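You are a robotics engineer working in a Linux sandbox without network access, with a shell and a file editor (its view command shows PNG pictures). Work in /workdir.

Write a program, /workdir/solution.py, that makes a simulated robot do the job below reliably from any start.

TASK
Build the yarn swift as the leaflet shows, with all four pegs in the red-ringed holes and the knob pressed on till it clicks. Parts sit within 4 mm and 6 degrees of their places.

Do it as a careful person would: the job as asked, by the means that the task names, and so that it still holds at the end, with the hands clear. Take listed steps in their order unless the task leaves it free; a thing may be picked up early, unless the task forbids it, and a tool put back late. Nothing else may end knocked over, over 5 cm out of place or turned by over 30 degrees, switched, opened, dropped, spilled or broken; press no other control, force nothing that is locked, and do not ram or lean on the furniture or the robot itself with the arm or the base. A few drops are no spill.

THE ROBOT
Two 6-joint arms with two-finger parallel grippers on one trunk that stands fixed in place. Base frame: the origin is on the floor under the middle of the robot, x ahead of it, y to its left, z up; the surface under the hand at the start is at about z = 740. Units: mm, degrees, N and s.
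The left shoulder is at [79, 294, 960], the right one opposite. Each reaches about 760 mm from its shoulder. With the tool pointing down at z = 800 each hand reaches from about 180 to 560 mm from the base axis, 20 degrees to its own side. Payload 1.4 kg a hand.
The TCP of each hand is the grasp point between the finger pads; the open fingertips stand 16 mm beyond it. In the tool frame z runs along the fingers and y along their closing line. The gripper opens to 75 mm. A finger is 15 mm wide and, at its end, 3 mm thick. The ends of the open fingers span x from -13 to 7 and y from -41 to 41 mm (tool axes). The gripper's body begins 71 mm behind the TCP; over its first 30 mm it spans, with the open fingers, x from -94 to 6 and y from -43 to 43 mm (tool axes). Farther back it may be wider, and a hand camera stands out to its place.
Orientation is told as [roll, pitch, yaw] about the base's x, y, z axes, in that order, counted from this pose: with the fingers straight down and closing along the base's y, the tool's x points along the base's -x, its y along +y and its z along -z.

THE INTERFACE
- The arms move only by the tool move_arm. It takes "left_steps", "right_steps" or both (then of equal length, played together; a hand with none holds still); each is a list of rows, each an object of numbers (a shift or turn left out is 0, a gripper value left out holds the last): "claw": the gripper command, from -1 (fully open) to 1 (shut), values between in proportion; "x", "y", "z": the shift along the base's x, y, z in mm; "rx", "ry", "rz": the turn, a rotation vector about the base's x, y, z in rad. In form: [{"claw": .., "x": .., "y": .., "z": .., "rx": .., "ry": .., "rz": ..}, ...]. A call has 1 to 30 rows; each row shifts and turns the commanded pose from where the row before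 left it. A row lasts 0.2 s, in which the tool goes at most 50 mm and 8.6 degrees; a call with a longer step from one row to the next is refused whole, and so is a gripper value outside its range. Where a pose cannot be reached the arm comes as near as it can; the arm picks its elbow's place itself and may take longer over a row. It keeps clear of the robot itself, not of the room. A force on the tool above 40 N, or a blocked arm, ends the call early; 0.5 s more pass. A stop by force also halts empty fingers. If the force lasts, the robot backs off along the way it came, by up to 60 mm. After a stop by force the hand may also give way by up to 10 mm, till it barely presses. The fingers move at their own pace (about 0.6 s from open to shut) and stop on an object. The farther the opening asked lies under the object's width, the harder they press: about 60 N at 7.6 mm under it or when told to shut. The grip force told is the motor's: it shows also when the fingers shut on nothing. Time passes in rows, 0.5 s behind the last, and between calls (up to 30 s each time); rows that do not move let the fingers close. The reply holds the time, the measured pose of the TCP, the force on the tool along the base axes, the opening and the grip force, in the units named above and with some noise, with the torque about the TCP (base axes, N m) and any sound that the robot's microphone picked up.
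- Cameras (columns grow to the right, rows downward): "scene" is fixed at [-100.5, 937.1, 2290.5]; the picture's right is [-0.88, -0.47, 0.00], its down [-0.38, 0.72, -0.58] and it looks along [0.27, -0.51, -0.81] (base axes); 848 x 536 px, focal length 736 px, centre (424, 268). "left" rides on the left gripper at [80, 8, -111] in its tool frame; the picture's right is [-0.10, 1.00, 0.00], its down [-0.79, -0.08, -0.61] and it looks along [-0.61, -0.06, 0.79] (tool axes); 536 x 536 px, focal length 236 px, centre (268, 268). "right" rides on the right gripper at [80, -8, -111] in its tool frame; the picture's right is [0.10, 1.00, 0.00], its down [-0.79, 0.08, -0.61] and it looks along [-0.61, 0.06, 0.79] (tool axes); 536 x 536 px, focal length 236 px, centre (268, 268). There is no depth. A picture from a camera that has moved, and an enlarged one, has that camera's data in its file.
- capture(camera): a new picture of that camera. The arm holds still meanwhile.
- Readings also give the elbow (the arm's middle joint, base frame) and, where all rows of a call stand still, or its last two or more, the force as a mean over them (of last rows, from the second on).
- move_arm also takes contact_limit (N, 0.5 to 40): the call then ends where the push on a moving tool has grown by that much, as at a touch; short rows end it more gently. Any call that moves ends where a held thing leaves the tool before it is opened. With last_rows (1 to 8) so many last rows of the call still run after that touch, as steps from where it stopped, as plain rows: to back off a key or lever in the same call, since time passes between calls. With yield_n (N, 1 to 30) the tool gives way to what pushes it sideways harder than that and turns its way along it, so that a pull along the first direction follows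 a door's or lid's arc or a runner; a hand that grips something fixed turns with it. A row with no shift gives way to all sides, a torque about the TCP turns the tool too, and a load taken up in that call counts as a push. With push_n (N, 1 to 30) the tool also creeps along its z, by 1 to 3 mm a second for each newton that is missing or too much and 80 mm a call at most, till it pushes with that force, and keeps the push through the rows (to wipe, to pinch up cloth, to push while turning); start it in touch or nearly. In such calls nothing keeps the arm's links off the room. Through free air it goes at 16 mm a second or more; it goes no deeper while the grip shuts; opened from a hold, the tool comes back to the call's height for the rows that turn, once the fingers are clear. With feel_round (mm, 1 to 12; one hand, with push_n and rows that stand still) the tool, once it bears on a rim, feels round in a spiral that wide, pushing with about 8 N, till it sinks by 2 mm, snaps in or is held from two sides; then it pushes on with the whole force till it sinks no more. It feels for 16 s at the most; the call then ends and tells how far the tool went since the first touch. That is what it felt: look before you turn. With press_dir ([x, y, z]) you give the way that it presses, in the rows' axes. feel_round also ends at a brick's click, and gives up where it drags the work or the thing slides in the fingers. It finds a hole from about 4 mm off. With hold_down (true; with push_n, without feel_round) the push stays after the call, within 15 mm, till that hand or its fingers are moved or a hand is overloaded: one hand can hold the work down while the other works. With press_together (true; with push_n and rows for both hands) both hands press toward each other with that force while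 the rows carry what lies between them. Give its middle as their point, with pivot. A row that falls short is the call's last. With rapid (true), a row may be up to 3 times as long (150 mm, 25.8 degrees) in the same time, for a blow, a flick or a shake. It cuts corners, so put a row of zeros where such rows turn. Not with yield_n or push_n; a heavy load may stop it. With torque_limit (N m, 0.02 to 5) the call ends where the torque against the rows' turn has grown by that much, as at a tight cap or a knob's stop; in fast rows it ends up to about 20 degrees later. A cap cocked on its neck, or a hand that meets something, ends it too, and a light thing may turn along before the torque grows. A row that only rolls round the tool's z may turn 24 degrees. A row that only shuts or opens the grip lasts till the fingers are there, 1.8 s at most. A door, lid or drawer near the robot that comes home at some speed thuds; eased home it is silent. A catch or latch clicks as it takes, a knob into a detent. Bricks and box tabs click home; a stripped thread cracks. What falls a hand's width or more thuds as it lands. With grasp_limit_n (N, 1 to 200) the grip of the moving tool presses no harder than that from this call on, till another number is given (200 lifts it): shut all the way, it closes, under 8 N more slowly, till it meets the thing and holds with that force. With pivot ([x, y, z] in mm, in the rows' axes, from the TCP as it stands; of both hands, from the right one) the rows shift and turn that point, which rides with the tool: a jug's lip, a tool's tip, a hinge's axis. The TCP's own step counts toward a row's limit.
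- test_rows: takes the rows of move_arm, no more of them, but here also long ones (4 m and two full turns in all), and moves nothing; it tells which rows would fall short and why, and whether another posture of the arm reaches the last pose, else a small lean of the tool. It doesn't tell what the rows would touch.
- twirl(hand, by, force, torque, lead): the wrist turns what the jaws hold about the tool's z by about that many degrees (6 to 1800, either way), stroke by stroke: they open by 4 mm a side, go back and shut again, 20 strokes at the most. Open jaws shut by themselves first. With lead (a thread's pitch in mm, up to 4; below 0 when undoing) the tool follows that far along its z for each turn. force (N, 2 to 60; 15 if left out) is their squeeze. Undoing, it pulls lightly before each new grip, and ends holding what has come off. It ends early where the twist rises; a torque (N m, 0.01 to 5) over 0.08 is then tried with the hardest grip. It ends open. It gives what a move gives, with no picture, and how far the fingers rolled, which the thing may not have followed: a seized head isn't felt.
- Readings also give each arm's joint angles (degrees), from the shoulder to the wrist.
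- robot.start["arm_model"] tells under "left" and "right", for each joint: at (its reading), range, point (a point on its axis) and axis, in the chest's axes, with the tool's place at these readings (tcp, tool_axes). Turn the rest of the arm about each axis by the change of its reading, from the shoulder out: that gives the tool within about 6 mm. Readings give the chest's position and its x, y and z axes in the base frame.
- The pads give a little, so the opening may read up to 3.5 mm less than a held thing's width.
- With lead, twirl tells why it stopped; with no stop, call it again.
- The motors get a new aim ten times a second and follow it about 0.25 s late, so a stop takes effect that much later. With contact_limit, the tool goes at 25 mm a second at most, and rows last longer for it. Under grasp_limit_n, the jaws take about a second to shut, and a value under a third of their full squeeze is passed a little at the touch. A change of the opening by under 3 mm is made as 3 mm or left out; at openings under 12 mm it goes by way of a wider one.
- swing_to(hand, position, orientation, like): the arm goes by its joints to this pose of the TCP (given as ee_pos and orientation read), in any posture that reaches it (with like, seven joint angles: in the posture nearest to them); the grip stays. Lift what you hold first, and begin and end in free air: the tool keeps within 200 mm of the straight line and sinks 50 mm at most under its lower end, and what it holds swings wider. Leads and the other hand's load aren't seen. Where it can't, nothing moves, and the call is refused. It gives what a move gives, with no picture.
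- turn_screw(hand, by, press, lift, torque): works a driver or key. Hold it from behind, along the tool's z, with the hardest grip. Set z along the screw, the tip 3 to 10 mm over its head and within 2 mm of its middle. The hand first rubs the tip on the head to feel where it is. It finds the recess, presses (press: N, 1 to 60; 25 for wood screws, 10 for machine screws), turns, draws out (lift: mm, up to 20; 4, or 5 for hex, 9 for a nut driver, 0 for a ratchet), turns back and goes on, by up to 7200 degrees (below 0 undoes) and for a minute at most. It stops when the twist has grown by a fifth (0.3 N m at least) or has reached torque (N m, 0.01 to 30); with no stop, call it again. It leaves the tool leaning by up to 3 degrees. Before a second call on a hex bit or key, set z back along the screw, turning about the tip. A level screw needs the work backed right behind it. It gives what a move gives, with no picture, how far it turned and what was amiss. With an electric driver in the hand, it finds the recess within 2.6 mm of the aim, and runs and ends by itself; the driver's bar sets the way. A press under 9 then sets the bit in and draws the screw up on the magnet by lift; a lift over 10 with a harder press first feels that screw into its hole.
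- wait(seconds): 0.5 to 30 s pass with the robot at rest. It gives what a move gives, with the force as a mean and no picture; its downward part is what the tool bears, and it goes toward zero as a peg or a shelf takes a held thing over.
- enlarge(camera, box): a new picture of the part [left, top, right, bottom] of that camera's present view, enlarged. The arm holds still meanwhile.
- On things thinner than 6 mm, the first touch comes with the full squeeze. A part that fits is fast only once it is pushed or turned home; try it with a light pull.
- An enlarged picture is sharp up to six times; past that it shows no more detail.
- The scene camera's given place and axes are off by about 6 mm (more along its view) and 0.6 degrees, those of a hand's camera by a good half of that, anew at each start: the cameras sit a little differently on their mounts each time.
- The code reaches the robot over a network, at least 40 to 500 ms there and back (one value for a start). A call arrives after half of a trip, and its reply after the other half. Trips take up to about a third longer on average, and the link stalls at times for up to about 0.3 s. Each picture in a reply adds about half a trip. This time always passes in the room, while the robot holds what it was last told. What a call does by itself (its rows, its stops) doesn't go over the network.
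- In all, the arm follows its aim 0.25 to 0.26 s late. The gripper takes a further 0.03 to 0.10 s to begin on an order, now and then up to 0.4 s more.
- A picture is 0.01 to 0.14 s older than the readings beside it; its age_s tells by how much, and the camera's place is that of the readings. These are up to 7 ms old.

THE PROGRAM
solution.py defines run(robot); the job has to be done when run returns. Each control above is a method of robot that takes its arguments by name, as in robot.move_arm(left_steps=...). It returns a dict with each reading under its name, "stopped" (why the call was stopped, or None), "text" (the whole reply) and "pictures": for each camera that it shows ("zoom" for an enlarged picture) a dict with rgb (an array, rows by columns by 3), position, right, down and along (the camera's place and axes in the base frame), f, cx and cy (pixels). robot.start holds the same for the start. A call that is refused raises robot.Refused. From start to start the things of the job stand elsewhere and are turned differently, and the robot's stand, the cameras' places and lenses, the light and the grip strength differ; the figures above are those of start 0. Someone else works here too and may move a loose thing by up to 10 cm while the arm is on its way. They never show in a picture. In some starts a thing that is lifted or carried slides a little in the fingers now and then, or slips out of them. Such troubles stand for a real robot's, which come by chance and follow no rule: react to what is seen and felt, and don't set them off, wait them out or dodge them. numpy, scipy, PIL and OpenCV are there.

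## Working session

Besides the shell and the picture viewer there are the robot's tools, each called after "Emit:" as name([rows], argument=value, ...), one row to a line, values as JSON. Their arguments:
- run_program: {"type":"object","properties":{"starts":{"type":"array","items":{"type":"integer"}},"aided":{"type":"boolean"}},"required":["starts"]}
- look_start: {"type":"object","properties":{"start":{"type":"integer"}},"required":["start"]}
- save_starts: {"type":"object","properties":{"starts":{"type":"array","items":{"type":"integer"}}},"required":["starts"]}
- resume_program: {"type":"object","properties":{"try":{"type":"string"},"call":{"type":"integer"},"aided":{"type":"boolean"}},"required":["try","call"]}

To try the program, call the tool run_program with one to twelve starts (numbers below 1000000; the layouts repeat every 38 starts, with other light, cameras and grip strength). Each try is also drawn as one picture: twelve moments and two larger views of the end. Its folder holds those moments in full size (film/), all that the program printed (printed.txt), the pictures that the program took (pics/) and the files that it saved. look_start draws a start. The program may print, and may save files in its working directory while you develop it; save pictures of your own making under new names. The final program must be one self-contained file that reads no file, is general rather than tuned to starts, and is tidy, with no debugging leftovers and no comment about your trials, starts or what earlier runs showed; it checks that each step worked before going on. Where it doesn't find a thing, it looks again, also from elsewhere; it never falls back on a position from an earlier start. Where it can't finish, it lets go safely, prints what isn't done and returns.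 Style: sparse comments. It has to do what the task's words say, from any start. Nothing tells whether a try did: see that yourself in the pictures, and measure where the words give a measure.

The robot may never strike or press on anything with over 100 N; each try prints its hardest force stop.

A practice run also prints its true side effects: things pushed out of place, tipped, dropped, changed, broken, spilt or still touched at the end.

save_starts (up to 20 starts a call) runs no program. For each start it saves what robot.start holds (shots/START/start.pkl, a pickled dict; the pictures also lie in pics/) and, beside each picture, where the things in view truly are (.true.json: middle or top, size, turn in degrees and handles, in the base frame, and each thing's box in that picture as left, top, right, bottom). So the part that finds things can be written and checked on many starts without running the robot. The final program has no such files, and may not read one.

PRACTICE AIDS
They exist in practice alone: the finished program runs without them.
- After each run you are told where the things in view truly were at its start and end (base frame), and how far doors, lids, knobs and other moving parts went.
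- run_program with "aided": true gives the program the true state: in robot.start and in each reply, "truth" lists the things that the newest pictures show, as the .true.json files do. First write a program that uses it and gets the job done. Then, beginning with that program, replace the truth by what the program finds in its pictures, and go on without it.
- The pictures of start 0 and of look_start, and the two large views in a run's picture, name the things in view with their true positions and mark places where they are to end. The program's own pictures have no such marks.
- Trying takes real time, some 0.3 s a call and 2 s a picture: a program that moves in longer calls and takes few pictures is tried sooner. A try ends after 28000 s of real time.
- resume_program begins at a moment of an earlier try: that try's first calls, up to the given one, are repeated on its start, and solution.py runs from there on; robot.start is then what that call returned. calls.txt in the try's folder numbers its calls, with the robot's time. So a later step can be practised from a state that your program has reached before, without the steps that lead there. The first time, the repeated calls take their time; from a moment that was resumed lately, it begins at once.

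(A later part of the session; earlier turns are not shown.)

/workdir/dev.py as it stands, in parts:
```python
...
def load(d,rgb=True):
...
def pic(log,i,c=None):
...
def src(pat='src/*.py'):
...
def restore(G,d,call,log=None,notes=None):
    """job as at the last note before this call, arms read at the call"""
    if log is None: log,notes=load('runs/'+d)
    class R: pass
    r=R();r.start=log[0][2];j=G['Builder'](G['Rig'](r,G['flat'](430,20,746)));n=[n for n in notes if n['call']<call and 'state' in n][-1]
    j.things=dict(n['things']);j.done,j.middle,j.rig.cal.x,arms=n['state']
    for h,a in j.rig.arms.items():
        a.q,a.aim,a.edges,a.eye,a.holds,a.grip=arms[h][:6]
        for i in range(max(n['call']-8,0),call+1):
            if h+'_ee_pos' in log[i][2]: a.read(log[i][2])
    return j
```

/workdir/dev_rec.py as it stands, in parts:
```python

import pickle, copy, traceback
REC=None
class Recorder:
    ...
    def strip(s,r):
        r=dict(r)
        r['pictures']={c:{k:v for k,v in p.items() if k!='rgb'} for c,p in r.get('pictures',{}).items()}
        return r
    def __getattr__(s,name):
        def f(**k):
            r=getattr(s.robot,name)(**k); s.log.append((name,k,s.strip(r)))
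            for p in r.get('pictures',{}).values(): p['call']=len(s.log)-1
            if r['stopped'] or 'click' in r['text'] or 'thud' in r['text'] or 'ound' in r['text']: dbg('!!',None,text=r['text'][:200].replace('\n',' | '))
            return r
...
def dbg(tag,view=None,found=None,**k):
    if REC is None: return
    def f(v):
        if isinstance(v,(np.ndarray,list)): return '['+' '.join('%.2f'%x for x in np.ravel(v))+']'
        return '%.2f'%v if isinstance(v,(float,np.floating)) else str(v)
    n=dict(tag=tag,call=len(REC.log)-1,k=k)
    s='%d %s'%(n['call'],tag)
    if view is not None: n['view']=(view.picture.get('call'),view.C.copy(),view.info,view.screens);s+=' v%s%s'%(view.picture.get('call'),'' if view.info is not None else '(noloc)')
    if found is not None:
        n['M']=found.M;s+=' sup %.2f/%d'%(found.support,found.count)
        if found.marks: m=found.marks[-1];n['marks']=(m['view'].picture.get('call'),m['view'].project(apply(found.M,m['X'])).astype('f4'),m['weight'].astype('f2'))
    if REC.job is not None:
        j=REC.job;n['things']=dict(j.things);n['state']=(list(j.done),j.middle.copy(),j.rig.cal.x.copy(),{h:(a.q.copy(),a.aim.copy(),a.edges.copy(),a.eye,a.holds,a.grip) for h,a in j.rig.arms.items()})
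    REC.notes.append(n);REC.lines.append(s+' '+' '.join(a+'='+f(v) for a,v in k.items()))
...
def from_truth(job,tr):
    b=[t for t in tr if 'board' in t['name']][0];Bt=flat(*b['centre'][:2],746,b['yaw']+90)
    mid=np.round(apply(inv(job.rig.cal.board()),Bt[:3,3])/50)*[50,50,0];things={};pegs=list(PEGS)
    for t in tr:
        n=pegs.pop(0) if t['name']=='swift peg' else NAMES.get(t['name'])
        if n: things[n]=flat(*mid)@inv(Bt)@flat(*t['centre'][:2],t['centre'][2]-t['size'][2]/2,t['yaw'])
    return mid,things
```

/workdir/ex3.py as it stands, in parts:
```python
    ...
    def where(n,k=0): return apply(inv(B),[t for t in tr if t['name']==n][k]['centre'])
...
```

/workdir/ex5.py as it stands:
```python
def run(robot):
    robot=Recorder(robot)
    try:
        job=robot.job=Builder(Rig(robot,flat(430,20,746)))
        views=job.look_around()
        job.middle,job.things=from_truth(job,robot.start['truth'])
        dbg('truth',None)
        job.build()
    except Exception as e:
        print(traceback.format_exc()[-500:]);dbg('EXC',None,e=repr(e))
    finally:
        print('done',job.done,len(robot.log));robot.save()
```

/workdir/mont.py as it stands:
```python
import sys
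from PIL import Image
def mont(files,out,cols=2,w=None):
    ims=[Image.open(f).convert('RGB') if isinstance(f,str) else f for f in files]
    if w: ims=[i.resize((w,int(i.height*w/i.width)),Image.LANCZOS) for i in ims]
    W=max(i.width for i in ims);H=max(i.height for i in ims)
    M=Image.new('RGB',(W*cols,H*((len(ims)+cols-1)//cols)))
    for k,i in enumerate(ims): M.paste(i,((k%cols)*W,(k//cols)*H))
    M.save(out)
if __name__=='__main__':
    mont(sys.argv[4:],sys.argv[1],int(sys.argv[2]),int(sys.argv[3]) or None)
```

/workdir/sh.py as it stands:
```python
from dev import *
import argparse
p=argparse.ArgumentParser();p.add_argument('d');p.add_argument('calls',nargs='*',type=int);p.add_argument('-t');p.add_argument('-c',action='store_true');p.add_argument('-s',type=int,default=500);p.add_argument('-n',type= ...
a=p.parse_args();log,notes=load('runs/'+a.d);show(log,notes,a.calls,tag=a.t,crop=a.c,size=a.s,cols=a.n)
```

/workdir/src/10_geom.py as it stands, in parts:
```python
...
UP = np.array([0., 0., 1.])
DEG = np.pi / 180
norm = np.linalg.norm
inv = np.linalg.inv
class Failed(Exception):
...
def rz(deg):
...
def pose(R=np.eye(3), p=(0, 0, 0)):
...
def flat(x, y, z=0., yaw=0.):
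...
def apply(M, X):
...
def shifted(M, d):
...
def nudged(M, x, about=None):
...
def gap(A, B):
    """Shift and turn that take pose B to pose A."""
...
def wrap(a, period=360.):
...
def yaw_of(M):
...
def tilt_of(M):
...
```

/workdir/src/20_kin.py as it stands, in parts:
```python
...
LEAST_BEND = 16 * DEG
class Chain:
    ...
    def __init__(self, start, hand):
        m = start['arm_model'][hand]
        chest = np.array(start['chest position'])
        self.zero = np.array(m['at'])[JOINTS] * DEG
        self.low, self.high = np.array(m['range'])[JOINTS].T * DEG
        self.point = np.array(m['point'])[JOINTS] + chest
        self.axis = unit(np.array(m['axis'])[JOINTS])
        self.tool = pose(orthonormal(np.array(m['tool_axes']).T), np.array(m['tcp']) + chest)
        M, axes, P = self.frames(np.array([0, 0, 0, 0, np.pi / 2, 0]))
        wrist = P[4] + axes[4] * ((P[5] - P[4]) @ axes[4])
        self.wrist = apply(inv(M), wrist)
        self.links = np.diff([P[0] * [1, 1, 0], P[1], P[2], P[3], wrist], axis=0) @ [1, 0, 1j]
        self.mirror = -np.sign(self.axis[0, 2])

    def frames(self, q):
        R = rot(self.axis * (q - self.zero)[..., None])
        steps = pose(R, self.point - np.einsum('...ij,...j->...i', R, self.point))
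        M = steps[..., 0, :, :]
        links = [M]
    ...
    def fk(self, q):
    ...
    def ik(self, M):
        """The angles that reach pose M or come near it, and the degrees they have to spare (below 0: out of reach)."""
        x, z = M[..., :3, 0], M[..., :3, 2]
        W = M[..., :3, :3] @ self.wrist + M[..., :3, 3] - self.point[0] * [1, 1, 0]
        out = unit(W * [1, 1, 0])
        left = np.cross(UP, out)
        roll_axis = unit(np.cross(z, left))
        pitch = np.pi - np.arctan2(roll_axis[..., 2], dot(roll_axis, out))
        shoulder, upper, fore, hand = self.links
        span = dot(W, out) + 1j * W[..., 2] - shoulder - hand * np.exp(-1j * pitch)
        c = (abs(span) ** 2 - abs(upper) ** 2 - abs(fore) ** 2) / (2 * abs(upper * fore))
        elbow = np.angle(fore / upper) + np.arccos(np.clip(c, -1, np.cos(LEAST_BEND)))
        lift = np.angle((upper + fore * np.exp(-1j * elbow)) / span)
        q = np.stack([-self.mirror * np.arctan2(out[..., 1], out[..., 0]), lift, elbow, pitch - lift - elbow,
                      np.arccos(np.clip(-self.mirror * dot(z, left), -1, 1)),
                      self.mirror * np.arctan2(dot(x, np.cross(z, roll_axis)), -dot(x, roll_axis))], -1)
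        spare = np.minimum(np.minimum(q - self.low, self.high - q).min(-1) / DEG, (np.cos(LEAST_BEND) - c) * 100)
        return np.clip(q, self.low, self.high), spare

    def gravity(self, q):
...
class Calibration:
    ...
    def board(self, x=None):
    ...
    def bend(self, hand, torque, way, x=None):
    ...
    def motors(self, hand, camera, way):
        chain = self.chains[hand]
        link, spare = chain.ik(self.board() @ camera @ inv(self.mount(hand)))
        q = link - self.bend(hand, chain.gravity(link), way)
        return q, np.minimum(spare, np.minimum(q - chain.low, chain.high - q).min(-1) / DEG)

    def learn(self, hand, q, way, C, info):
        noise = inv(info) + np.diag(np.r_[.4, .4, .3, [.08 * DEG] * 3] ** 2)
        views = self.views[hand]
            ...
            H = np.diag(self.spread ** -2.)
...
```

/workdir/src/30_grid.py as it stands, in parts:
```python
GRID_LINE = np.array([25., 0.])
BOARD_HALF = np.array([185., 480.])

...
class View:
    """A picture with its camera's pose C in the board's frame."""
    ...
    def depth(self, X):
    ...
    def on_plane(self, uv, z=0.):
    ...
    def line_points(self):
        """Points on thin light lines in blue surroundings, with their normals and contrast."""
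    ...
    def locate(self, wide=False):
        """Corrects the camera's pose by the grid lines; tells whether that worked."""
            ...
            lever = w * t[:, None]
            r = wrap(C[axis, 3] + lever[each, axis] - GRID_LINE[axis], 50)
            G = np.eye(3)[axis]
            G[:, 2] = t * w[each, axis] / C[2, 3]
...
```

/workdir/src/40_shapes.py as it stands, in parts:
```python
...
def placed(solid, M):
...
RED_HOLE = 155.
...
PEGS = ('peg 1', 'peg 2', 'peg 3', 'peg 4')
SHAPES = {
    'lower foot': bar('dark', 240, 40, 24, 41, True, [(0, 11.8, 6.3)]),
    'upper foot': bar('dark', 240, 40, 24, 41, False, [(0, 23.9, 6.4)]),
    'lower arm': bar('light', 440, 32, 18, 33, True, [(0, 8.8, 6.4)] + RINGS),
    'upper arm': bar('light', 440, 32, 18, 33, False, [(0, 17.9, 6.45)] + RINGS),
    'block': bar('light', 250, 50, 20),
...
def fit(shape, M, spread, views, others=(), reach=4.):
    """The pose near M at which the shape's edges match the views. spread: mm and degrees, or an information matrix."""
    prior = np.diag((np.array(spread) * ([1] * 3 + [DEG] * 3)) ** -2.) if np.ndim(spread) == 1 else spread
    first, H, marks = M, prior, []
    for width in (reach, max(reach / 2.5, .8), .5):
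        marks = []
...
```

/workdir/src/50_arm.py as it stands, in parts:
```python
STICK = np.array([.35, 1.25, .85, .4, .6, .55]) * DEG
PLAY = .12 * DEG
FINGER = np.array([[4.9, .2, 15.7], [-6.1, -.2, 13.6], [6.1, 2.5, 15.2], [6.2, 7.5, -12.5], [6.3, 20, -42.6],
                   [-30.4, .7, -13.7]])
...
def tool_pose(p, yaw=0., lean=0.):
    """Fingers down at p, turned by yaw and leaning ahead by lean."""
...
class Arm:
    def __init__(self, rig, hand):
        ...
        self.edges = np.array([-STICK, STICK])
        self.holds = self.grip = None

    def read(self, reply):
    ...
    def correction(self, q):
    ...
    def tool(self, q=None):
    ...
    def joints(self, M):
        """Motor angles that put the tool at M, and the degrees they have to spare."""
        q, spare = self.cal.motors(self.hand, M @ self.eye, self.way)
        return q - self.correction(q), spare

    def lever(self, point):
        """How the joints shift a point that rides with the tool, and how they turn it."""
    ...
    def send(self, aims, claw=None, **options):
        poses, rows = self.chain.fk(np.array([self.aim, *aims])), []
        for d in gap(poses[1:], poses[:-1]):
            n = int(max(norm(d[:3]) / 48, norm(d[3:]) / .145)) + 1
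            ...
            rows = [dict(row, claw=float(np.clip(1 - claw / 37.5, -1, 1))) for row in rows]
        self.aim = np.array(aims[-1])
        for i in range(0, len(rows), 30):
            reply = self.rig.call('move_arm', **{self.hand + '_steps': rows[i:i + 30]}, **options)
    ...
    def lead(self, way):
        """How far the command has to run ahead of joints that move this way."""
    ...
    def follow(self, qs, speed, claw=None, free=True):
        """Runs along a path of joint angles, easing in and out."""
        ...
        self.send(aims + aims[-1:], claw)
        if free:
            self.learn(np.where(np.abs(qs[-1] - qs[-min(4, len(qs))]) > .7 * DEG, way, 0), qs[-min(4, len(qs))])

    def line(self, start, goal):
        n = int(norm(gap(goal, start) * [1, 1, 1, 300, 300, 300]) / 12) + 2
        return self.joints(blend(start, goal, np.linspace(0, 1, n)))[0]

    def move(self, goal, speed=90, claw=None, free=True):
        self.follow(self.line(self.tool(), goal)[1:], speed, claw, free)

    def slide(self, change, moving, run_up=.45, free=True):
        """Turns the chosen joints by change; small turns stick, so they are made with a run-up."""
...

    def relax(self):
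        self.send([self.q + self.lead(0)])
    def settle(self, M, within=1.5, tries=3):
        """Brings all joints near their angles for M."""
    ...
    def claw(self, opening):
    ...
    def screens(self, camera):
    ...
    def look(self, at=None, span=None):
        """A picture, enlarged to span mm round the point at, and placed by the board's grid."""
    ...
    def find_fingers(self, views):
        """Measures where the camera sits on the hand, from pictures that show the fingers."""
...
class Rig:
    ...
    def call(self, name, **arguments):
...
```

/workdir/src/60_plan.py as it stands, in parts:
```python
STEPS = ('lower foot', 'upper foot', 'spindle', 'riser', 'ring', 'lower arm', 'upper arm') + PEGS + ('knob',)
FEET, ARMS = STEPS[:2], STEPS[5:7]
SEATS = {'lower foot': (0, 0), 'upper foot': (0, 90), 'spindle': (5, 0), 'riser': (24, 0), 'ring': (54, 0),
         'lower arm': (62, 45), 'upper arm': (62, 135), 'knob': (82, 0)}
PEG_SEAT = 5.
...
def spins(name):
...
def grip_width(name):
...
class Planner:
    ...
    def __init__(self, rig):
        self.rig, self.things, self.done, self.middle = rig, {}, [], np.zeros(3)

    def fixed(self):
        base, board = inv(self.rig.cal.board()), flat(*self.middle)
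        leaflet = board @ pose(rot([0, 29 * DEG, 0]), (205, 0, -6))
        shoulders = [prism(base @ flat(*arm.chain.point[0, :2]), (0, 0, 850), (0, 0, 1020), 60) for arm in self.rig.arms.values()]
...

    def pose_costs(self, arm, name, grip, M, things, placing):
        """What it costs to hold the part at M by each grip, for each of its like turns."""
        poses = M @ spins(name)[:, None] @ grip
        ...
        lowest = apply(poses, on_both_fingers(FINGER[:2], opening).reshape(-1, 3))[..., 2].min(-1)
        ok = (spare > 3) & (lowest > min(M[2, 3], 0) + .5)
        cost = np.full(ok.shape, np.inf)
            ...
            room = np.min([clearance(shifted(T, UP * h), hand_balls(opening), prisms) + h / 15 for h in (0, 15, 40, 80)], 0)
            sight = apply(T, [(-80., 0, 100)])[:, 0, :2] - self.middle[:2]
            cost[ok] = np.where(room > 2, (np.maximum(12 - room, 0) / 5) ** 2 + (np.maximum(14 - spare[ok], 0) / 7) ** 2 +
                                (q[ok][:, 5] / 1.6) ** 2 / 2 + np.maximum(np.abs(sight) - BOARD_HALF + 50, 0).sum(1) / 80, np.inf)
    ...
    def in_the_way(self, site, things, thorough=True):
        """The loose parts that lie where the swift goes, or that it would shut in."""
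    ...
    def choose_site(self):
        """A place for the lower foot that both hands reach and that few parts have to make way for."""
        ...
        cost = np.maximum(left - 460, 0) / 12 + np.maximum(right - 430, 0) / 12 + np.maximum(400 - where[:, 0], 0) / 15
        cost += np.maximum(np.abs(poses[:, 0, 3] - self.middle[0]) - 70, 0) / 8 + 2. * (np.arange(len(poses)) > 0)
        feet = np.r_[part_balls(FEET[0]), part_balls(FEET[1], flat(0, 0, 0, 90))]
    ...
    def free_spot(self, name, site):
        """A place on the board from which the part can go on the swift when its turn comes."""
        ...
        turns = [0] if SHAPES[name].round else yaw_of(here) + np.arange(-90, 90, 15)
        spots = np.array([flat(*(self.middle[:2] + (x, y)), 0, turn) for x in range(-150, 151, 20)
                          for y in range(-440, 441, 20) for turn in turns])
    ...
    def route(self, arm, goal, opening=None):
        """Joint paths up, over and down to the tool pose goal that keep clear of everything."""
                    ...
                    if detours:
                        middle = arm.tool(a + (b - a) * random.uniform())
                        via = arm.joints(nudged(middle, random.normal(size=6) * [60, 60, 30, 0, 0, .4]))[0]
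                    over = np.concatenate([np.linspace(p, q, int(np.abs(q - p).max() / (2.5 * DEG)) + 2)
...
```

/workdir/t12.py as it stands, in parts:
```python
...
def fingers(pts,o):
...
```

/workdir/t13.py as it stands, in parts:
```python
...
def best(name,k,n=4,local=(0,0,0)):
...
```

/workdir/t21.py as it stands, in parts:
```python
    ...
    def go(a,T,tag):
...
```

```bash
cd /workdir && python - <<'EOF'
import re
s=open('src/30_grid.py').read()
s=s.replace("BOARD_HALF =","GRID_RIPPLE = np.array([[0, 0, 0], [-.31, .31, 0]])  # the print's lines lie a little off their even pitch\nBOARD_HALF =")
s=s.replace("""            r = wrap(C[axis, 3] + lever[each, axis] - GRID_LINE[axis], 50)
""","""            place = C[axis, 3] + lever[each, axis] - GRID_LINE[axis]
            line = np.round(place / 50).astype(int)
            r = place - 50 * line - GRID_RIPPLE[axis, line % 3]
""")
open('src/30_grid.py','w').write(s)
EOF
cat > t25.py <<'EOF'
from dev import *
exec(src('src/[1-7]*.py'))
from collections import defaultdict
R=defaultdict(list);W=defaultdict(list)
for d in sys.argv[1:]:
    log,notes=load('runs/'+d);mid=notes[-1]['state'][1];seen=set()
    for n in notes:
        if 'view' in n and n['view'][0] not in seen and n['view'][2] is not None:
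            c,C,info,_=n['view'];seen.add(c);v=View(pic(log,c),shifted(C,-mid),'')
            if v.f>480 or not v.locate(): continue
            uv,nn,ht=v.line_points();X=v.on_plane(uv);run=np.abs(v.on_plane(uv+nn[:,::-1]*[-1,1])-X)[:,:2];ax=run.argmin(1)
            x=X[np.arange(len(X)),ax]-GRID_LINE[ax];k=np.round(x/50).astype(int);r=x-50*k;ok=(run.min(1)<.3*run.max(1))&(np.abs(r)<1.2)&(v.depth(X)<330)&(ht>.04)
            for a in(0,1):
                for i in set(k[ok&(ax==a)]):
                    m=ok&(ax==a)&(k==i)
                    if m.sum()>25: R[a,i].append(np.median(r[m]));W[a,i].append(np.median(ht[m]))
for a in(0,1): print(' '.join('%d:%.2f(%.2f,%d)'%(i*50+GRID_LINE[a],np.median(R[b,i]),np.std(R[b,i]),len(R[b,i])) for b,i in sorted(R) if b==a))
EOF
python t25.py 011_start1 011_start2 011_start3
```

```text
-175:0.01(0.03,26) -125:-0.00(0.02,17) -75:0.00(0.04,80) -25:-0.01(0.03,65) 25:0.01(0.02,70) 75:0.01(0.04,92) 125:-0.01(0.10,73) 175:0.00(0.04,23)
-450:-0.31(0.07,9) -400:0.32(0.00,3) -350:0.01(0.19,14) -300:-0.36(0.24,15) -250:0.32(0.00,3) -200:0.08(0.12,66) -150:-0.32(0.12,67) -100:0.32(0.03,10) -50:0.00(0.11,52) 0:-0.31(0.09,71) 50:0.33(0.02,15) 100:0.01(0.10,71) 150:-0.35(0.19,41) 200:0.31(0.01,2) 250:0.02(0.17,17) 300:-0.35(0.20,15) 350:0.30(0.02,5) 400:0.00(0.07,12) 450:-0.32(0.35,8)
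```

```bash
cd /workdir && python - <<'EOF'
s=open('src/20_kin.py').read()
s=s.replace("""    def learn(self, hand, q, way, C, info):""","""    def recentre(self, middle):
        self.guess, self.x[:6] = self.board() @ flat(*middle), 0
        for views in self.views.values():
            views[:] = [(q, way, torque, shifted(C, -middle), L) for q, way, torque, C, L in views]

    def learn(self, hand, q, way, C, info):""")
s=s.replace("""        q = link - self.bend(hand, chain.gravity(link), way)
        return q, np.minimum(spare, np.minimum(q - chain.low, chain.high - q).min(-1) / DEG)""","""        q = link - self.bend(hand, chain.gravity(link), way)
        return q, np.minimum(spare, np.minimum(q - chain.low, chain.high - q).min(-1) / DEG)""")
s=s.replace("""        self.mirror = -np.sign(self.axis[0, 2])
""","""        self.mirror = -np.sign(self.axis[0, 2])
        self.least = np.maximum(self.low, np.where(np.arange(6) == 2, np.angle(self.links[2] / self.links[1]) + LEAST_BEND, -9))

    def within(self, q, margin):
        return np.clip(q, self.least + margin * DEG, self.high - margin * DEG)
""")
s=s.replace("elbow = np.angle(fore / upper) + np.arccos(np.clip(c, -1, np.cos(LEAST_BEND)))","elbow = np.angle(fore / upper) + np.arccos(np.clip(c, -1, np.cos(LEAST_BEND)))")
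s=s.replace("        return np.clip(q, self.low, self.high), spare\n","        return q, spare\n")
s=s.replace("return q, np.minimum(spare, np.minimum(q - chain.low, chain.high - q).min(-1) / DEG)","return q, np.minimum(spare, np.minimum(q - chain.low, chain.high - q).min(-1) / DEG)")
open('src/20_kin.py','w').write(s)

s=open('src/40_shapes.py').read()
s=s.replace("""    first, H, marks = M, prior, []
""","""    if shape.round:
        prior = prior + 1e5 * np.outer(*[np.r_[0, 0, 0, M[:3, 2]]] * 2)
    first, H, marks = M, prior, []
""")
open('src/40_shapes.py','w').write(s)

s=open('src/50_arm.py').read()
s=s.replace("PLAY = .12 * DEG\n","RUN_UP = np.array([0, 0, 0, 2.2, 1.7, 1.7]) * DEG\nPLAY = .12 * DEG\n")
s=s.replace("        return q - self.correction(q), spare\n","        return self.chain.within(q - self.correction(q), 1.5), spare\n")
s=s.replace("""        poses, rows = self.chain.fk(np.array([self.aim, *aims])), []
""","""        aims = self.chain.within(np.array(aims), .4)
        poses, rows = self.chain.fk(np.vstack([self.aim, aims])), []
""")
s=s.replace("        self.aim = np.array(aims[-1])\n","        self.aim = aims[-1]\n")
s=s.replace("""    def move(self, goal, speed=90, claw=None, free=True):
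        self.follow(self.line(self.tool(), goal)[1:], speed, claw, free)
""","""    def move(self, *goals, speed=90, free=True):
        self.follow(np.concatenate([self.line(a, b)[1:] for a, b in zip((self.tool(),) + goals, goals)]), speed, None, free)
""")
s=s.replace("""    def relax(self):""","""    def nudge(self, change, moving):
        \"\"\"Turns wrist joints by a little, always from the same side so that they come to rest alike.\"\"\"
        rest, goal = self.q + self.lead(0), self.q + change
        last = goal + self.trail
        self.send([np.where(moving, last - RUN_UP * back, rest) for back in (1, 1, .5, 0, 0, .3)])
        self.nudges += moving
        self.trail += moving * np.clip(goal - self.q, -.5 * DEG, .5 * DEG) / (.3 + np.clip(self.nudges, 1, 3))

    def wiggle(self, shift, radius, press):
        \"\"\"Circles the tool round a shifted place, bearing down as if it were to sink by press.\"\"\"
        middle = self.joints(shifted(self.tool(), (*shift, -press)))[0]
        on = np.clip((middle - self.q) / (.25 * DEG), -1, 1) * [1, 1, 1, 0, 0, 0]
        reach = np.r_[0, 0, 0, radius / norm(self.lever(self.tool()[:3, 3])[:2, 3:5], axis=0), 0]
        aims = []
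        for t in np.linspace(0, 4 * np.pi, 19):
            phase = t - np.eye(6)[4] * np.pi / 2
            aims.append(middle + reach * np.sin(phase) * min(1, .4 + t / 9) + self.lead(on + np.tanh(4 * np.cos(phase)) * (reach > 0)))
        self.send(aims + [middle + self.lead(on)])

    def relax(self):""")
s=s.replace("""        self.holds = self.grip = None
""","""        self.trail, self.nudges = STICK.copy(), np.zeros(6)
        self.holds = self.grip = None
""")
s=s.replace("""        if free:
            self.learn(np.where(np.abs(qs[-1] - qs[-min(4, len(qs))]) > .7 * DEG, way, 0), qs[-min(4, len(qs))])
""","""        if free:
            self.learn(np.where(np.abs(qs[-1] - qs[-min(4, len(qs))]) > .7 * DEG, way, 0), qs[-min(4, len(qs))])
        if run[-1] > 100:
            self.trail, self.nudges = (self.trail + self.lead(1)) / 2, np.zeros(6)
""")
open('src/50_arm.py','w').write(s)

s=open('src/60_plan.py').read()
s=s.replace("self.rig, self.things, self.done, self.middle = rig, {}, [], np.zeros(3)","self.rig, self.things, self.done = rig, {}, []")
s=s.replace("""        base, board = inv(self.rig.cal.board()), flat(*self.middle)
        leaflet = board @ pose(""","""        base = inv(self.rig.cal.board())
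        leaflet = pose(""")
s=s.replace("[:, 0, :2] - self.middle[:2]","[:, 0, :2]").replace("np.abs(poses[:, 0, 3] - self.middle[0])","np.abs(poses[:, 0, 3])").replace("flat(*(self.middle[:2] + (x, y)), 0, turn)","flat(x, y, 0, turn)")
s=s.replace("'spindle': (5, 0)","'spindle': (4, 0)")
s=s.replace("""    def pose_costs(self, arm, name, grip, M, things, placing):
        \"\"\"What it costs to hold the part at M by each grip, for each of its like turns.\"\"\"""","""    def pose_costs(self, arm, name, grip, M, things, placing, margin=3.):
        \"\"\"What it costs to hold the part at M by each grip, for each of its like turns.\"\"\"""")
s=s.replace("ok = (spare > 3) & (lowest > min(M[2, 3], 0) + .5)","ok = (spare > margin) & (lowest > min(M[2, 3], 0) + margin - 2.5)")
s=s.replace("np.where(room > 2, (np.maximum","np.where(room > margin - 1, (np.maximum")
open('src/60_plan.py','w').write(s)
assert 'middle' not in s.replace('middle = arm.tool','').replace('nudged(middle','')
EOF
cat > src/70_job.py <<'EOF'


LEVEL = np.array([2, 2, .12, .1, .1, 2.])
FREE = np.array([2, 2, 2, 3, 3, 2.])
THREADED = ('riser', 'ring') + ARMS
STANDING = PEGS + ('spindle',)
SHOULDER, STUB_TOP = 78., 89.
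PARKED = (250, 500, 35, 0)
SURVEY = ((330, 430, 15, 0), (470, 410, -10, 12), (440, 120, -20, 12), (330, 130, -45, 0))


class Lost(Failed):
    pass


def levelled(M, z):
    return flat(*M[:2, 3], z, yaw_of(M))


def in_frame(spread, M):
    """The information matrix of spreads that are given along the axes of M."""
    R = np.kron(np.eye(2), M[:3, :3])
    return R @ np.diag((np.array(spread) * ([1] * 3 + [DEG] * 3)) ** -2.) @ R.T


def framing(name, M):
    """The point and the span for an enlarged picture of the part."""
    size = SHAPES[name].size
    return (apply(M, UP * size[2] * .4), 170) if SHAPES[name].round else (None, None)


class Hands(Planner):
    """Looks at parts, takes them, carries them and lets them go."""

    def solids(self, *without):
        return [placed(s, M) for n, M in self.things.items() if n not in without for s in SHAPES[n].solids]

    def high_pose(self, arm, x, y, yaw, lean):
        side = 1 if arm.hand == 'left' else -1
        return inv(self.rig.cal.board()) @ tool_pose((x, side * y, 968), side * yaw, lean)

    def look_around(self):
        for arm in self.rig.arms.values():
            arm.move(self.high_pose(arm, *PARKED), speed=200)
        views = []
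        for arm in self.rig.arms.values():
            own = []
            for place in SURVEY:
                arm.move(self.high_pose(arm, *place), speed=200)
                own.append(arm.look())
                dbg('survey', own[-1], located=own[-1].info is not None)
            found = arm.find_fingers(own)
            dbg('fingers', None, support=found.support, off=found.M[:3, 3])
            for view in own:
                view.screens = arm.screens(view.C)
            arm.move(self.high_pose(arm, *PARKED), speed=200)
            views += [view for view in own if view.info is not None]
        return views

    def travel(self, arm, goal, opening=None):
        up, over, down = self.route(arm, goal, opening)
        if norm(gap(arm.tool(up[-1]), arm.tool())[:3]) > 12:
            arm.follow(up[1:], 130)
        arm.follow(np.r_[over, down], 190, opening)

    def park(self, arm):
        goal = self.high_pose(arm, *PARKED)
        if norm(gap(goal, arm.tool())[:3]) > 40:
            self.travel(arm, goal)

    def measure(self, name, views, spread, start=None, reach=2.5):
        start = self.things[name] if start is None else start
        return fit(SHAPES[name], start, spread, views, self.solids(name), reach)

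    def update_loose(self, name, views):
        """Measures a part that is expected to lie or stand where it was."""
        M = self.things[name]
        if name in STANDING:
            found = self.measure(name, views, [2, 2, .1, 1, 1, 1], levelled(M, 5 if name == 'spindle' else 7), 3)
        elif tilt_of(M) < 2:
            found = self.measure(name, views, LEVEL, levelled(M, 0), 3)
        else:
            found = self.measure(name, views, FREE, reach=3)
        dbg('loose ' + name, views[-1], found, moved=gap(found.M, M) * [1, 1, 1, 57, 57, 57])
        if found.support < .45 or found.count < 30:
            raise Lost(name)
        self.things[name] = found.M

    def update_held(self, arm, view):
        """Measures how the part sits in the fingers."""
        name, T = arm.holds, view.C @ inv(arm.eye)
        self.things[name] = T @ arm.grip
        found = self.measure(name, [view], in_frame([.7, .2, .2, .3, 1, .3], T), reach=1.5)
        slid = self.measure(name, [view], in_frame([3, .3, 3, .4, 4, .4], T), reach=3.)
        dbg('held ' + name, view, found, moved=gap(inv(T) @ found.M, arm.grip) * [1, 1, 1, 57, 57, 57], slid=gap(inv(T) @ slid.M, arm.grip) * [1, 1, 1, 57, 57, 57], s2=slid.support)
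        if slid.support > found.support + .03:
            found = slid
        self.things[name], arm.grip = found.M, inv(T) @ found.M

    def sight(self, arm):
        view = arm.look(*framing(arm.holds, shifted(self.held(arm), -UP * 20)))
        self.update_held(arm, view)
        return view

    def held(self, arm):
        return arm.tool() @ arm.grip

    def take(self, name, target):
        plan = self.plan(name, target)
        if plan is None:
            raise Failed(f'no hand can take the {name}')
        arm, grip = plan.arm, inv(self.things[name]) @ plan.pick
        dbg('take ' + name, None, hand=arm.hand, cost=plan.cost)
        self.park(next(a for a in self.rig.arms.values() if a is not arm))
        above = SHAPES[name].size[2] - grip[2, 3] + 20
        self.travel(arm, shifted(plan.pick, UP * (above + 16)), grip_width(name) + 14 + 4 * (name in PEGS))
        views = [arm.look(*framing(name, self.things[name]))]
        self.update_loose(name, views)
        goal = self.things[name] @ grip
        dbg('hover', None, err=gap(arm.tool(), goal) * [1, 1, 1, 57, 57, 57])
        arm.move(shifted(goal, UP * above), goal, speed=55)
        allowed = [2.5, 1.8, 4] if name in STANDING else [2.5, 4, 2] if SHAPES[name].round else [6, 4, 2.5]
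        for _ in range(3):
            views.append(arm.look(*framing(name, self.things[name])))
            self.update_loose(name, views[-2:])
            goal = self.things[name] @ grip
            miss = gap(inv(goal) @ arm.tool(), np.eye(4))
            dbg('at grip', None, miss=miss * [1, 1, 1, 57, 57, 57])
            if (np.abs(miss) < allowed + [.035, .035, .05]).all():
                break
            arm.settle(goal, 1.3, 2)
        arm.claw(0)
        dbg('shut', None, opening=arm.opening)
        if not -4.5 < arm.opening - grip_width(name) < 3:
            raise Failed(f'the fingers missed the {name}')
        view = arm.look(*framing(name, self.things[name]))
        centred = shifted(self.things[name], arm.tool()[:3, 1] * miss[1])
        found = self.measure(name, [view], [2, 2, .15, 1, 1, 2], centred, 3)
        dbg('gripped', view, found, moved=gap(found.M, self.things[name]) * [1, 1, 1, 57, 57, 57], grip=(inv(arm.tool()) @ found.M)[:3, 3])
        arm.holds, arm.grip = name, inv(arm.tool()) @ found.M
        arm.move(shifted(arm.tool(), UP * 28), speed=45, free=False)
        return arm

    def facing(self, arm, target):
        """The like turn of target at which the hand holds the part best."""
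        name = arm.holds
        cost = self.pose_costs(arm, name, inv(arm.grip)[None], target, self.things, True, -2)[1]
        if not np.isfinite(cost.min()):
            raise Failed(f'the hand cannot bring the {name} to its place')
        return spins(name)[cost[:, 0].argmin()]

    def bring(self, arm, M, speed=40, free=True):
        arm.move(M @ inv(arm.grip), speed=speed, free=free)

    def let_go(self, arm):
        name = arm.holds
        self.things[name] = self.held(arm)
        arm.relax()
        opening, arm.holds = grip_width(name) + 11 + 4 * (name in PEGS), None
        arm.claw(opening)
        top = apply(self.things[name], UP * SHAPES[name].size[2])[2]
        arm.move(shifted(arm.tool(), UP * (top + 32 - arm.tool()[2, 3])), speed=60)

    def shift(self, name, spot):
        arm = self.take(name, spot)
        goal = spot @ self.facing(arm, spot)
        self.travel(arm, shifted(goal, UP * 22) @ inv(arm.grip))
        self.sight(arm)
        for extra in (1.5, 5):
            self.bring(arm, shifted(goal, -UP * extra), free=False)
            dbg('lowered', None, miss=gap(self.held(arm), goal) * [1, 1, 1, 57, 57, 57])
            if self.held(arm)[2, 3] < 2:
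                break
        self.let_go(arm)
        self.things[name] = levelled(self.things[name], 0)
        self.update_loose(name, [arm.look(*framing(name, self.things[name]))])


class Builder(Hands):
    def update_stand(self, views):
        """Measures the feet, and moves along what is built on them."""
        name = FEET[FEET[1] in self.done]
        before = self.things[name]
        found = self.measure(name, views, LEVEL, levelled(before, 0), 3.5)
        dbg('stand', views[-1], found, moved=gap(found.M, before) * [1, 1, 1, 57, 57, 57])
        if found.support < .45:
            return
        change = levelled(found.M, 0) @ inv(levelled(before, 0))
        for n in self.done:
            self.things[n] = change @ self.things[n]

    def update_built(self, name, views, spread, start=None):
        before = self.things[name]
        found = self.measure(name, views, spread, start)
        dbg('built ' + name, views[-1], found, moved=gap(found.M, before) * [1, 1, 1, 57, 57, 57], z=found.M[2, 3], tilt=tilt_of(found.M))
        self.things[name] = found.M
        return found

    def seat(self, name):
        """Where the part belongs, by the parts that bear it, and how far above that it meets the rim that it must pass."""
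        t = self.things
        if name == 'upper foot':
            return levelled(t['lower foot'], 0) @ flat(0, 0, 0, 90), 24.
        if name == 'spindle':
            return levelled(t['upper foot'], SEATS[name][0]), 24 - SEATS[name][0]
        if name in PEGS:
            arm, side = self.holes[name]
            return pose(rz(yaw_of(t[arm])), apply(t[arm], (side * RED_HOLE, 0, PEG_SEAT))), 18 - PEG_SEAT
        z, turn = SEATS[name]
        if name == 'upper arm':
            return levelled(t['lower arm'], z) @ flat(0, 0, 0, 90), 18.
        x, y, rim = apply(t['spindle'], UP * (STUB_TOP if name == 'knob' else SHOULDER))
        return flat(x, y, z, yaw_of(t['lower foot']) + turn), rim - z

    def update_support(self, name, views, first=False):
        if name in PEGS:
            self.update_built(self.holes[name][0], views, [1, 1, .3, 1, 1, 2])
            return
        self.update_stand(views)
        if first and 'spindle' in self.done:
            self.update_built('spindle', views, [.4, .4, .1, .25, .25, 1], levelled(self.things['spindle'], SEATS['spindle'][0]))
        if name == 'upper arm':
            self.update_built('lower arm', views, [.7, .7, .2, .7, .7, 2])

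    def aim_error(self, arm, goal, rim):
        """What the wrist has to make up, so that the part, sinking from the shoulder, meets the rim at goal."""
        M = self.held(arm)
        J = arm.lever(M[:3, 3])
        height = M[2, 3] - goal[2, 3] - rim
        lands = M[:2, 3] - J[:2, 1] / J[2, 1] * max(height, 0)
        turn = 0 if SHAPES[arm.holds].round else wrap(yaw_of(goal) - yaw_of(M), 180) * DEG
        return np.r_[goal[:2, 3] - lands, turn], height, J

    def hover_pose(self, arm, goal, rim, height=5.):
        J = arm.lever(self.held(arm)[:3, 3])
        return nudged(shifted(goal, UP * rim), J[:, 1] / J[2, 1] * height * [1, 1, 1, .6, .6, 0])

    def hover(self, arm, goal, rim):
        """Brings the part to a little above the rim, upright and near its place."""
        for _ in range(4):
            error, height, J = self.aim_error(arm, goal, rim)
            tilt = norm(gap(self.held(arm), goal)[3:5]) / DEG
            dbg('hover', None, error=error * [1, 1, 57], height=height, tilt=tilt)
            if 1.5 < height < 8.5 and norm(error[:2]) < 4 and tilt < 1.6:
                return
            change = arm.joints(self.hover_pose(arm, goal, rim) @ inv(arm.grip))[0] - arm.q
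            arm.slide(change, np.abs(change) * np.maximum(norm(J[:3], axis=0), 170) > 1.3)

    def trim(self, arm, goal, rim, within):
        """Works the wrist's joints till the part is aimed."""
        for _ in range(7):
            error, height, J = self.aim_error(arm, goal, rim)
            A = np.r_[J[:2] - np.outer(J[:2, 1], J[2]) / J[2, 1], J[5:]][:, 3:]
            free = 2 if SHAPES[arm.holds].round else 3
            change = np.zeros(6)
            change[3:3 + free] = np.linalg.solve(A[:free, :free], error[:free])
            dbg('trim', None, error=error * [1, 1, 57], height=height, change=change[3:] / DEG, trail=arm.trail[3:] / DEG)
            if norm(error[:2]) < within and abs(error[2]) < .5 * DEG:
                return
            arm.nudge(change, np.r_[0, 0, 0, np.abs(change[3:] * np.r_[norm(A[:2, :2], axis=0), 40])] > .6 * within)

    def align(self, arm, spin, within, views, offset):
        name = arm.holds
        for k in range(5):
            views = views[-1:] + [self.sight(arm)]
            self.update_support(name, views)
            goal, rim = self.seat(name)
            goal, before = shifted(goal @ spin, offset), arm.aim
            self.hover(arm, goal, rim)
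            error = self.aim_error(arm, goal, rim)[0]
            if arm.aim is before and norm(error[:2]) < within * (1.3 + .15 * k) and abs(error[2]) < .8 * DEG:
                dbg('aligned', None, error=error * [1, 1, 57])
                break
            self.trim(arm, goal, rim, within)
        return goal, rim

    def sink(self, arm, goal, rim, depth):
        """Lets the part down by the shoulder alone till it is past the rim, then straight on."""
        _, height, J = self.aim_error(arm, goal, rim)
        way = np.eye(6)[1] * -np.sign(J[2, 1])
        first = arm.q + way * (max(height, 0) + 2.5) / abs(J[2, 1])
        last = arm.joints(shifted(arm.tool(), (*(goal[:2, 3] - self.held(arm)[:2, 3]), -height - depth)))[0]
        on = np.clip((last - first) / (.25 * DEG), -1, 1)
        aims = [arm.q + (first - arm.q) * s + arm.lead(way) for s in (0, .35, .7, 1, 1, 1)]
        arm.send(aims + [first + (last - first) * s + arm.lead(on) for s in (.3, .65, 1, 1)])

    def offset_from_seat(self, arm, spin):
        name = arm.holds
        self.update_support(name, [self.sight(arm)])
        goal, rim = self.seat(name)
        miss = gap(self.held(arm), goal @ spin)
        dbg('DEPTH ' + name, None, rim=rim, miss=miss * [1, 1, 1, 57, 57, 57])
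        return goal @ spin, miss[:3]

    def lower(self, arm, spin, rim):
        """Works the part down to its seat; tells whether it got there."""
        name, wiggles = arm.holds, [] if arm.holds in PEGS else [1.5, 2.5, 4]
        goal, miss = self.offset_from_seat(arm, spin)
        before = rim + 1
        while miss[2] > 2:
            if miss[2] < before - 3:
                self.bring(arm, shifted(goal, -UP * (1 if name in PEGS else 2)), free=False)
            elif wiggles:
                dbg('wiggle', None)
                arm.wiggle(-miss[:2], wiggles.pop(0), 9)
            else:
                return False
            before = miss[2]
            goal, miss = self.offset_from_seat(arm, spin)
        return True

    def fit_in(self, name):
        arm = self.take(name, self.seat(name)[0])
        goal, rim = self.seat(name)
        spin = self.facing(arm, goal)
        self.travel(arm, shifted(goal @ spin, UP * (rim + (60 if name in THREADED + ('knob',) else 25))) @ inv(arm.grip))
        views = [self.sight(arm)]
        self.update_support(name, views, True)
        goal, rim = self.seat(name)
        if name in THREADED:
            stub = SEATS['spindle'][0] + STUB_TOP - goal[2, 3] - 9 * (name == 'upper arm')
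            self.bring(arm, shifted(goal @ spin, UP * (stub + 7)), 55)
            views.append(self.sight(arm))
            arm.settle(shifted(goal @ spin, UP * (stub + 5)) @ inv(arm.grip), 1.5, 2)
        within = .7 if name in STANDING else .4
        for attempt in range(5):
            self.bring(arm, self.hover_pose(arm, goal @ spin, rim), free=attempt == 0)
            offset = rz(attempt * 120.)[:, 0] * .6 * (attempt > 1)
            goal, rim = self.align(arm, spin, within, views, offset)
            self.sink(arm, goal, rim, 7)
            if self.press(arm, spin) if name == 'knob' else self.lower(arm, spin, rim):
                break
            goal, rim = self.seat(name)
            views = []
        else:
            raise Failed(f'the {name} does not go in')
        self.let_go(arm)
        self.things[name] = self.seat(name)[0] @ spin
        view = arm.look(*framing(name, self.things[name]))
        self.update_support(name, [view])
        self.things[name] = self.seat(name)[0] @ spin
        self.done.append(name)
        self.update_built(name, [view], [1, 1, 1.5, 1.5, 1.5, 2])

    def press(self, arm, spin):
        down = -self.rig.cal.board()[:3, 2]
        self.offset_from_seat(arm, spin)
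        for force in (12, 20, 28):
            reply = self.rig.call('move_arm', **{arm.hand + '_steps': [{}] * 12}, push_n=force, press_dir=down.tolist())
            dbg('press', None, text=reply['text'][-300:], force=reply[arm.hand + '_contact_force'], z=self.held(arm)[2, 3])
            self.offset_from_seat(arm, spin)
        return True

    def build(self):
        site = self.choose_site()
        for name in self.in_the_way(site, self.things):
            self.shift(name, self.free_spot(name, site))
        if site is not self.things['lower foot']:
            self.shift('lower foot', site)
        self.done.append('lower foot')
        for name in STEPS[1:]:
            if name == PEGS[0]:
                holes = [(a, s) for a in ARMS for s in (1, -1)]
                far = self.things['block'][:2, 3] - [400, 0]
                holes.sort(key=lambda h: -norm(apply(self.things[h[0]], (h[1] * RED_HOLE, 0, 0))[:2] - far))
                self.holes = dict(zip(PEGS, holes))
            self.fit_in(name)
        for arm in self.rig.arms.values():
            self.park(arm)
EOF
python - <<'EOF'
s=open('/workdir/dev_rec.py').read()
s=s.replace("import pickle, copy, traceback","import pickle, copy, traceback, time")
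s=s.replace("r=getattr(s.robot,name)(**k); s.log.append((name,k,s.strip(r)))","t=time.time();r=getattr(s.robot,name)(**k); s.log.append((name,k,dict(s.strip(r),wall=(t,time.time(),time.process_time()))))")
s=s.replace("j.middle.copy()","j.rig.cal.guess.copy()")
s=s.replace("things[n]=flat(*mid)@inv(Bt)@","things[n]=inv(Bt)@")
s=s.replace("        r=dict(r)\n","        r=dict(r)\n        if len(s.log)>1 and not r.get('pictures'): r.pop('truth',None)\n")
open('/workdir/dev_rec.py','w').write(s)
s=open('/workdir/dev.py').read()
s=s.replace("j.done,j.middle,j.rig.cal.x,arms","j.done,j.rig.cal.guess,j.rig.cal.x,arms")
open('/workdir/dev.py','w').write(s)
s=open('/workdir/ex5.py').read()
s=s.replace("job.middle,job.things=from_truth(job,robot.start['truth'])","mid,job.things=from_truth(job,robot.start['truth']);job.rig.cal.recentre(mid)")
s=s.replace("[-500:]","[-300:]")
open('/workdir/ex5.py','w').write(s)
EOF
./build.sh ex5.py && python t21.py 1 2 5
```

```text
1463 solution.py
1 4s r74 l83 r215 l142 l141 l163 r160 r196 r191 r191 r192 l225
2 5s knob->[-12 344 141] l76 r74 l74 r219 l142 l141 l165 r152 r196 r191 r192 r192 l156
5 5s upper arm->[ 183 -175    0] r173 r75 l104 r215 l142 l141 r143 r143 r198 r191 r192 r192 l156
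```

```bash
cd /workdir
ls runs; wc -l solution.py
```

```text
002_start0
004_start12
004_start4
005_start0
006_start0
006_start1
006_start10
006_start2
007_start1
008_start1
009_start10
010_start1
010_start2
011_start1
011_start2
011_start3
1463 solution.py
```

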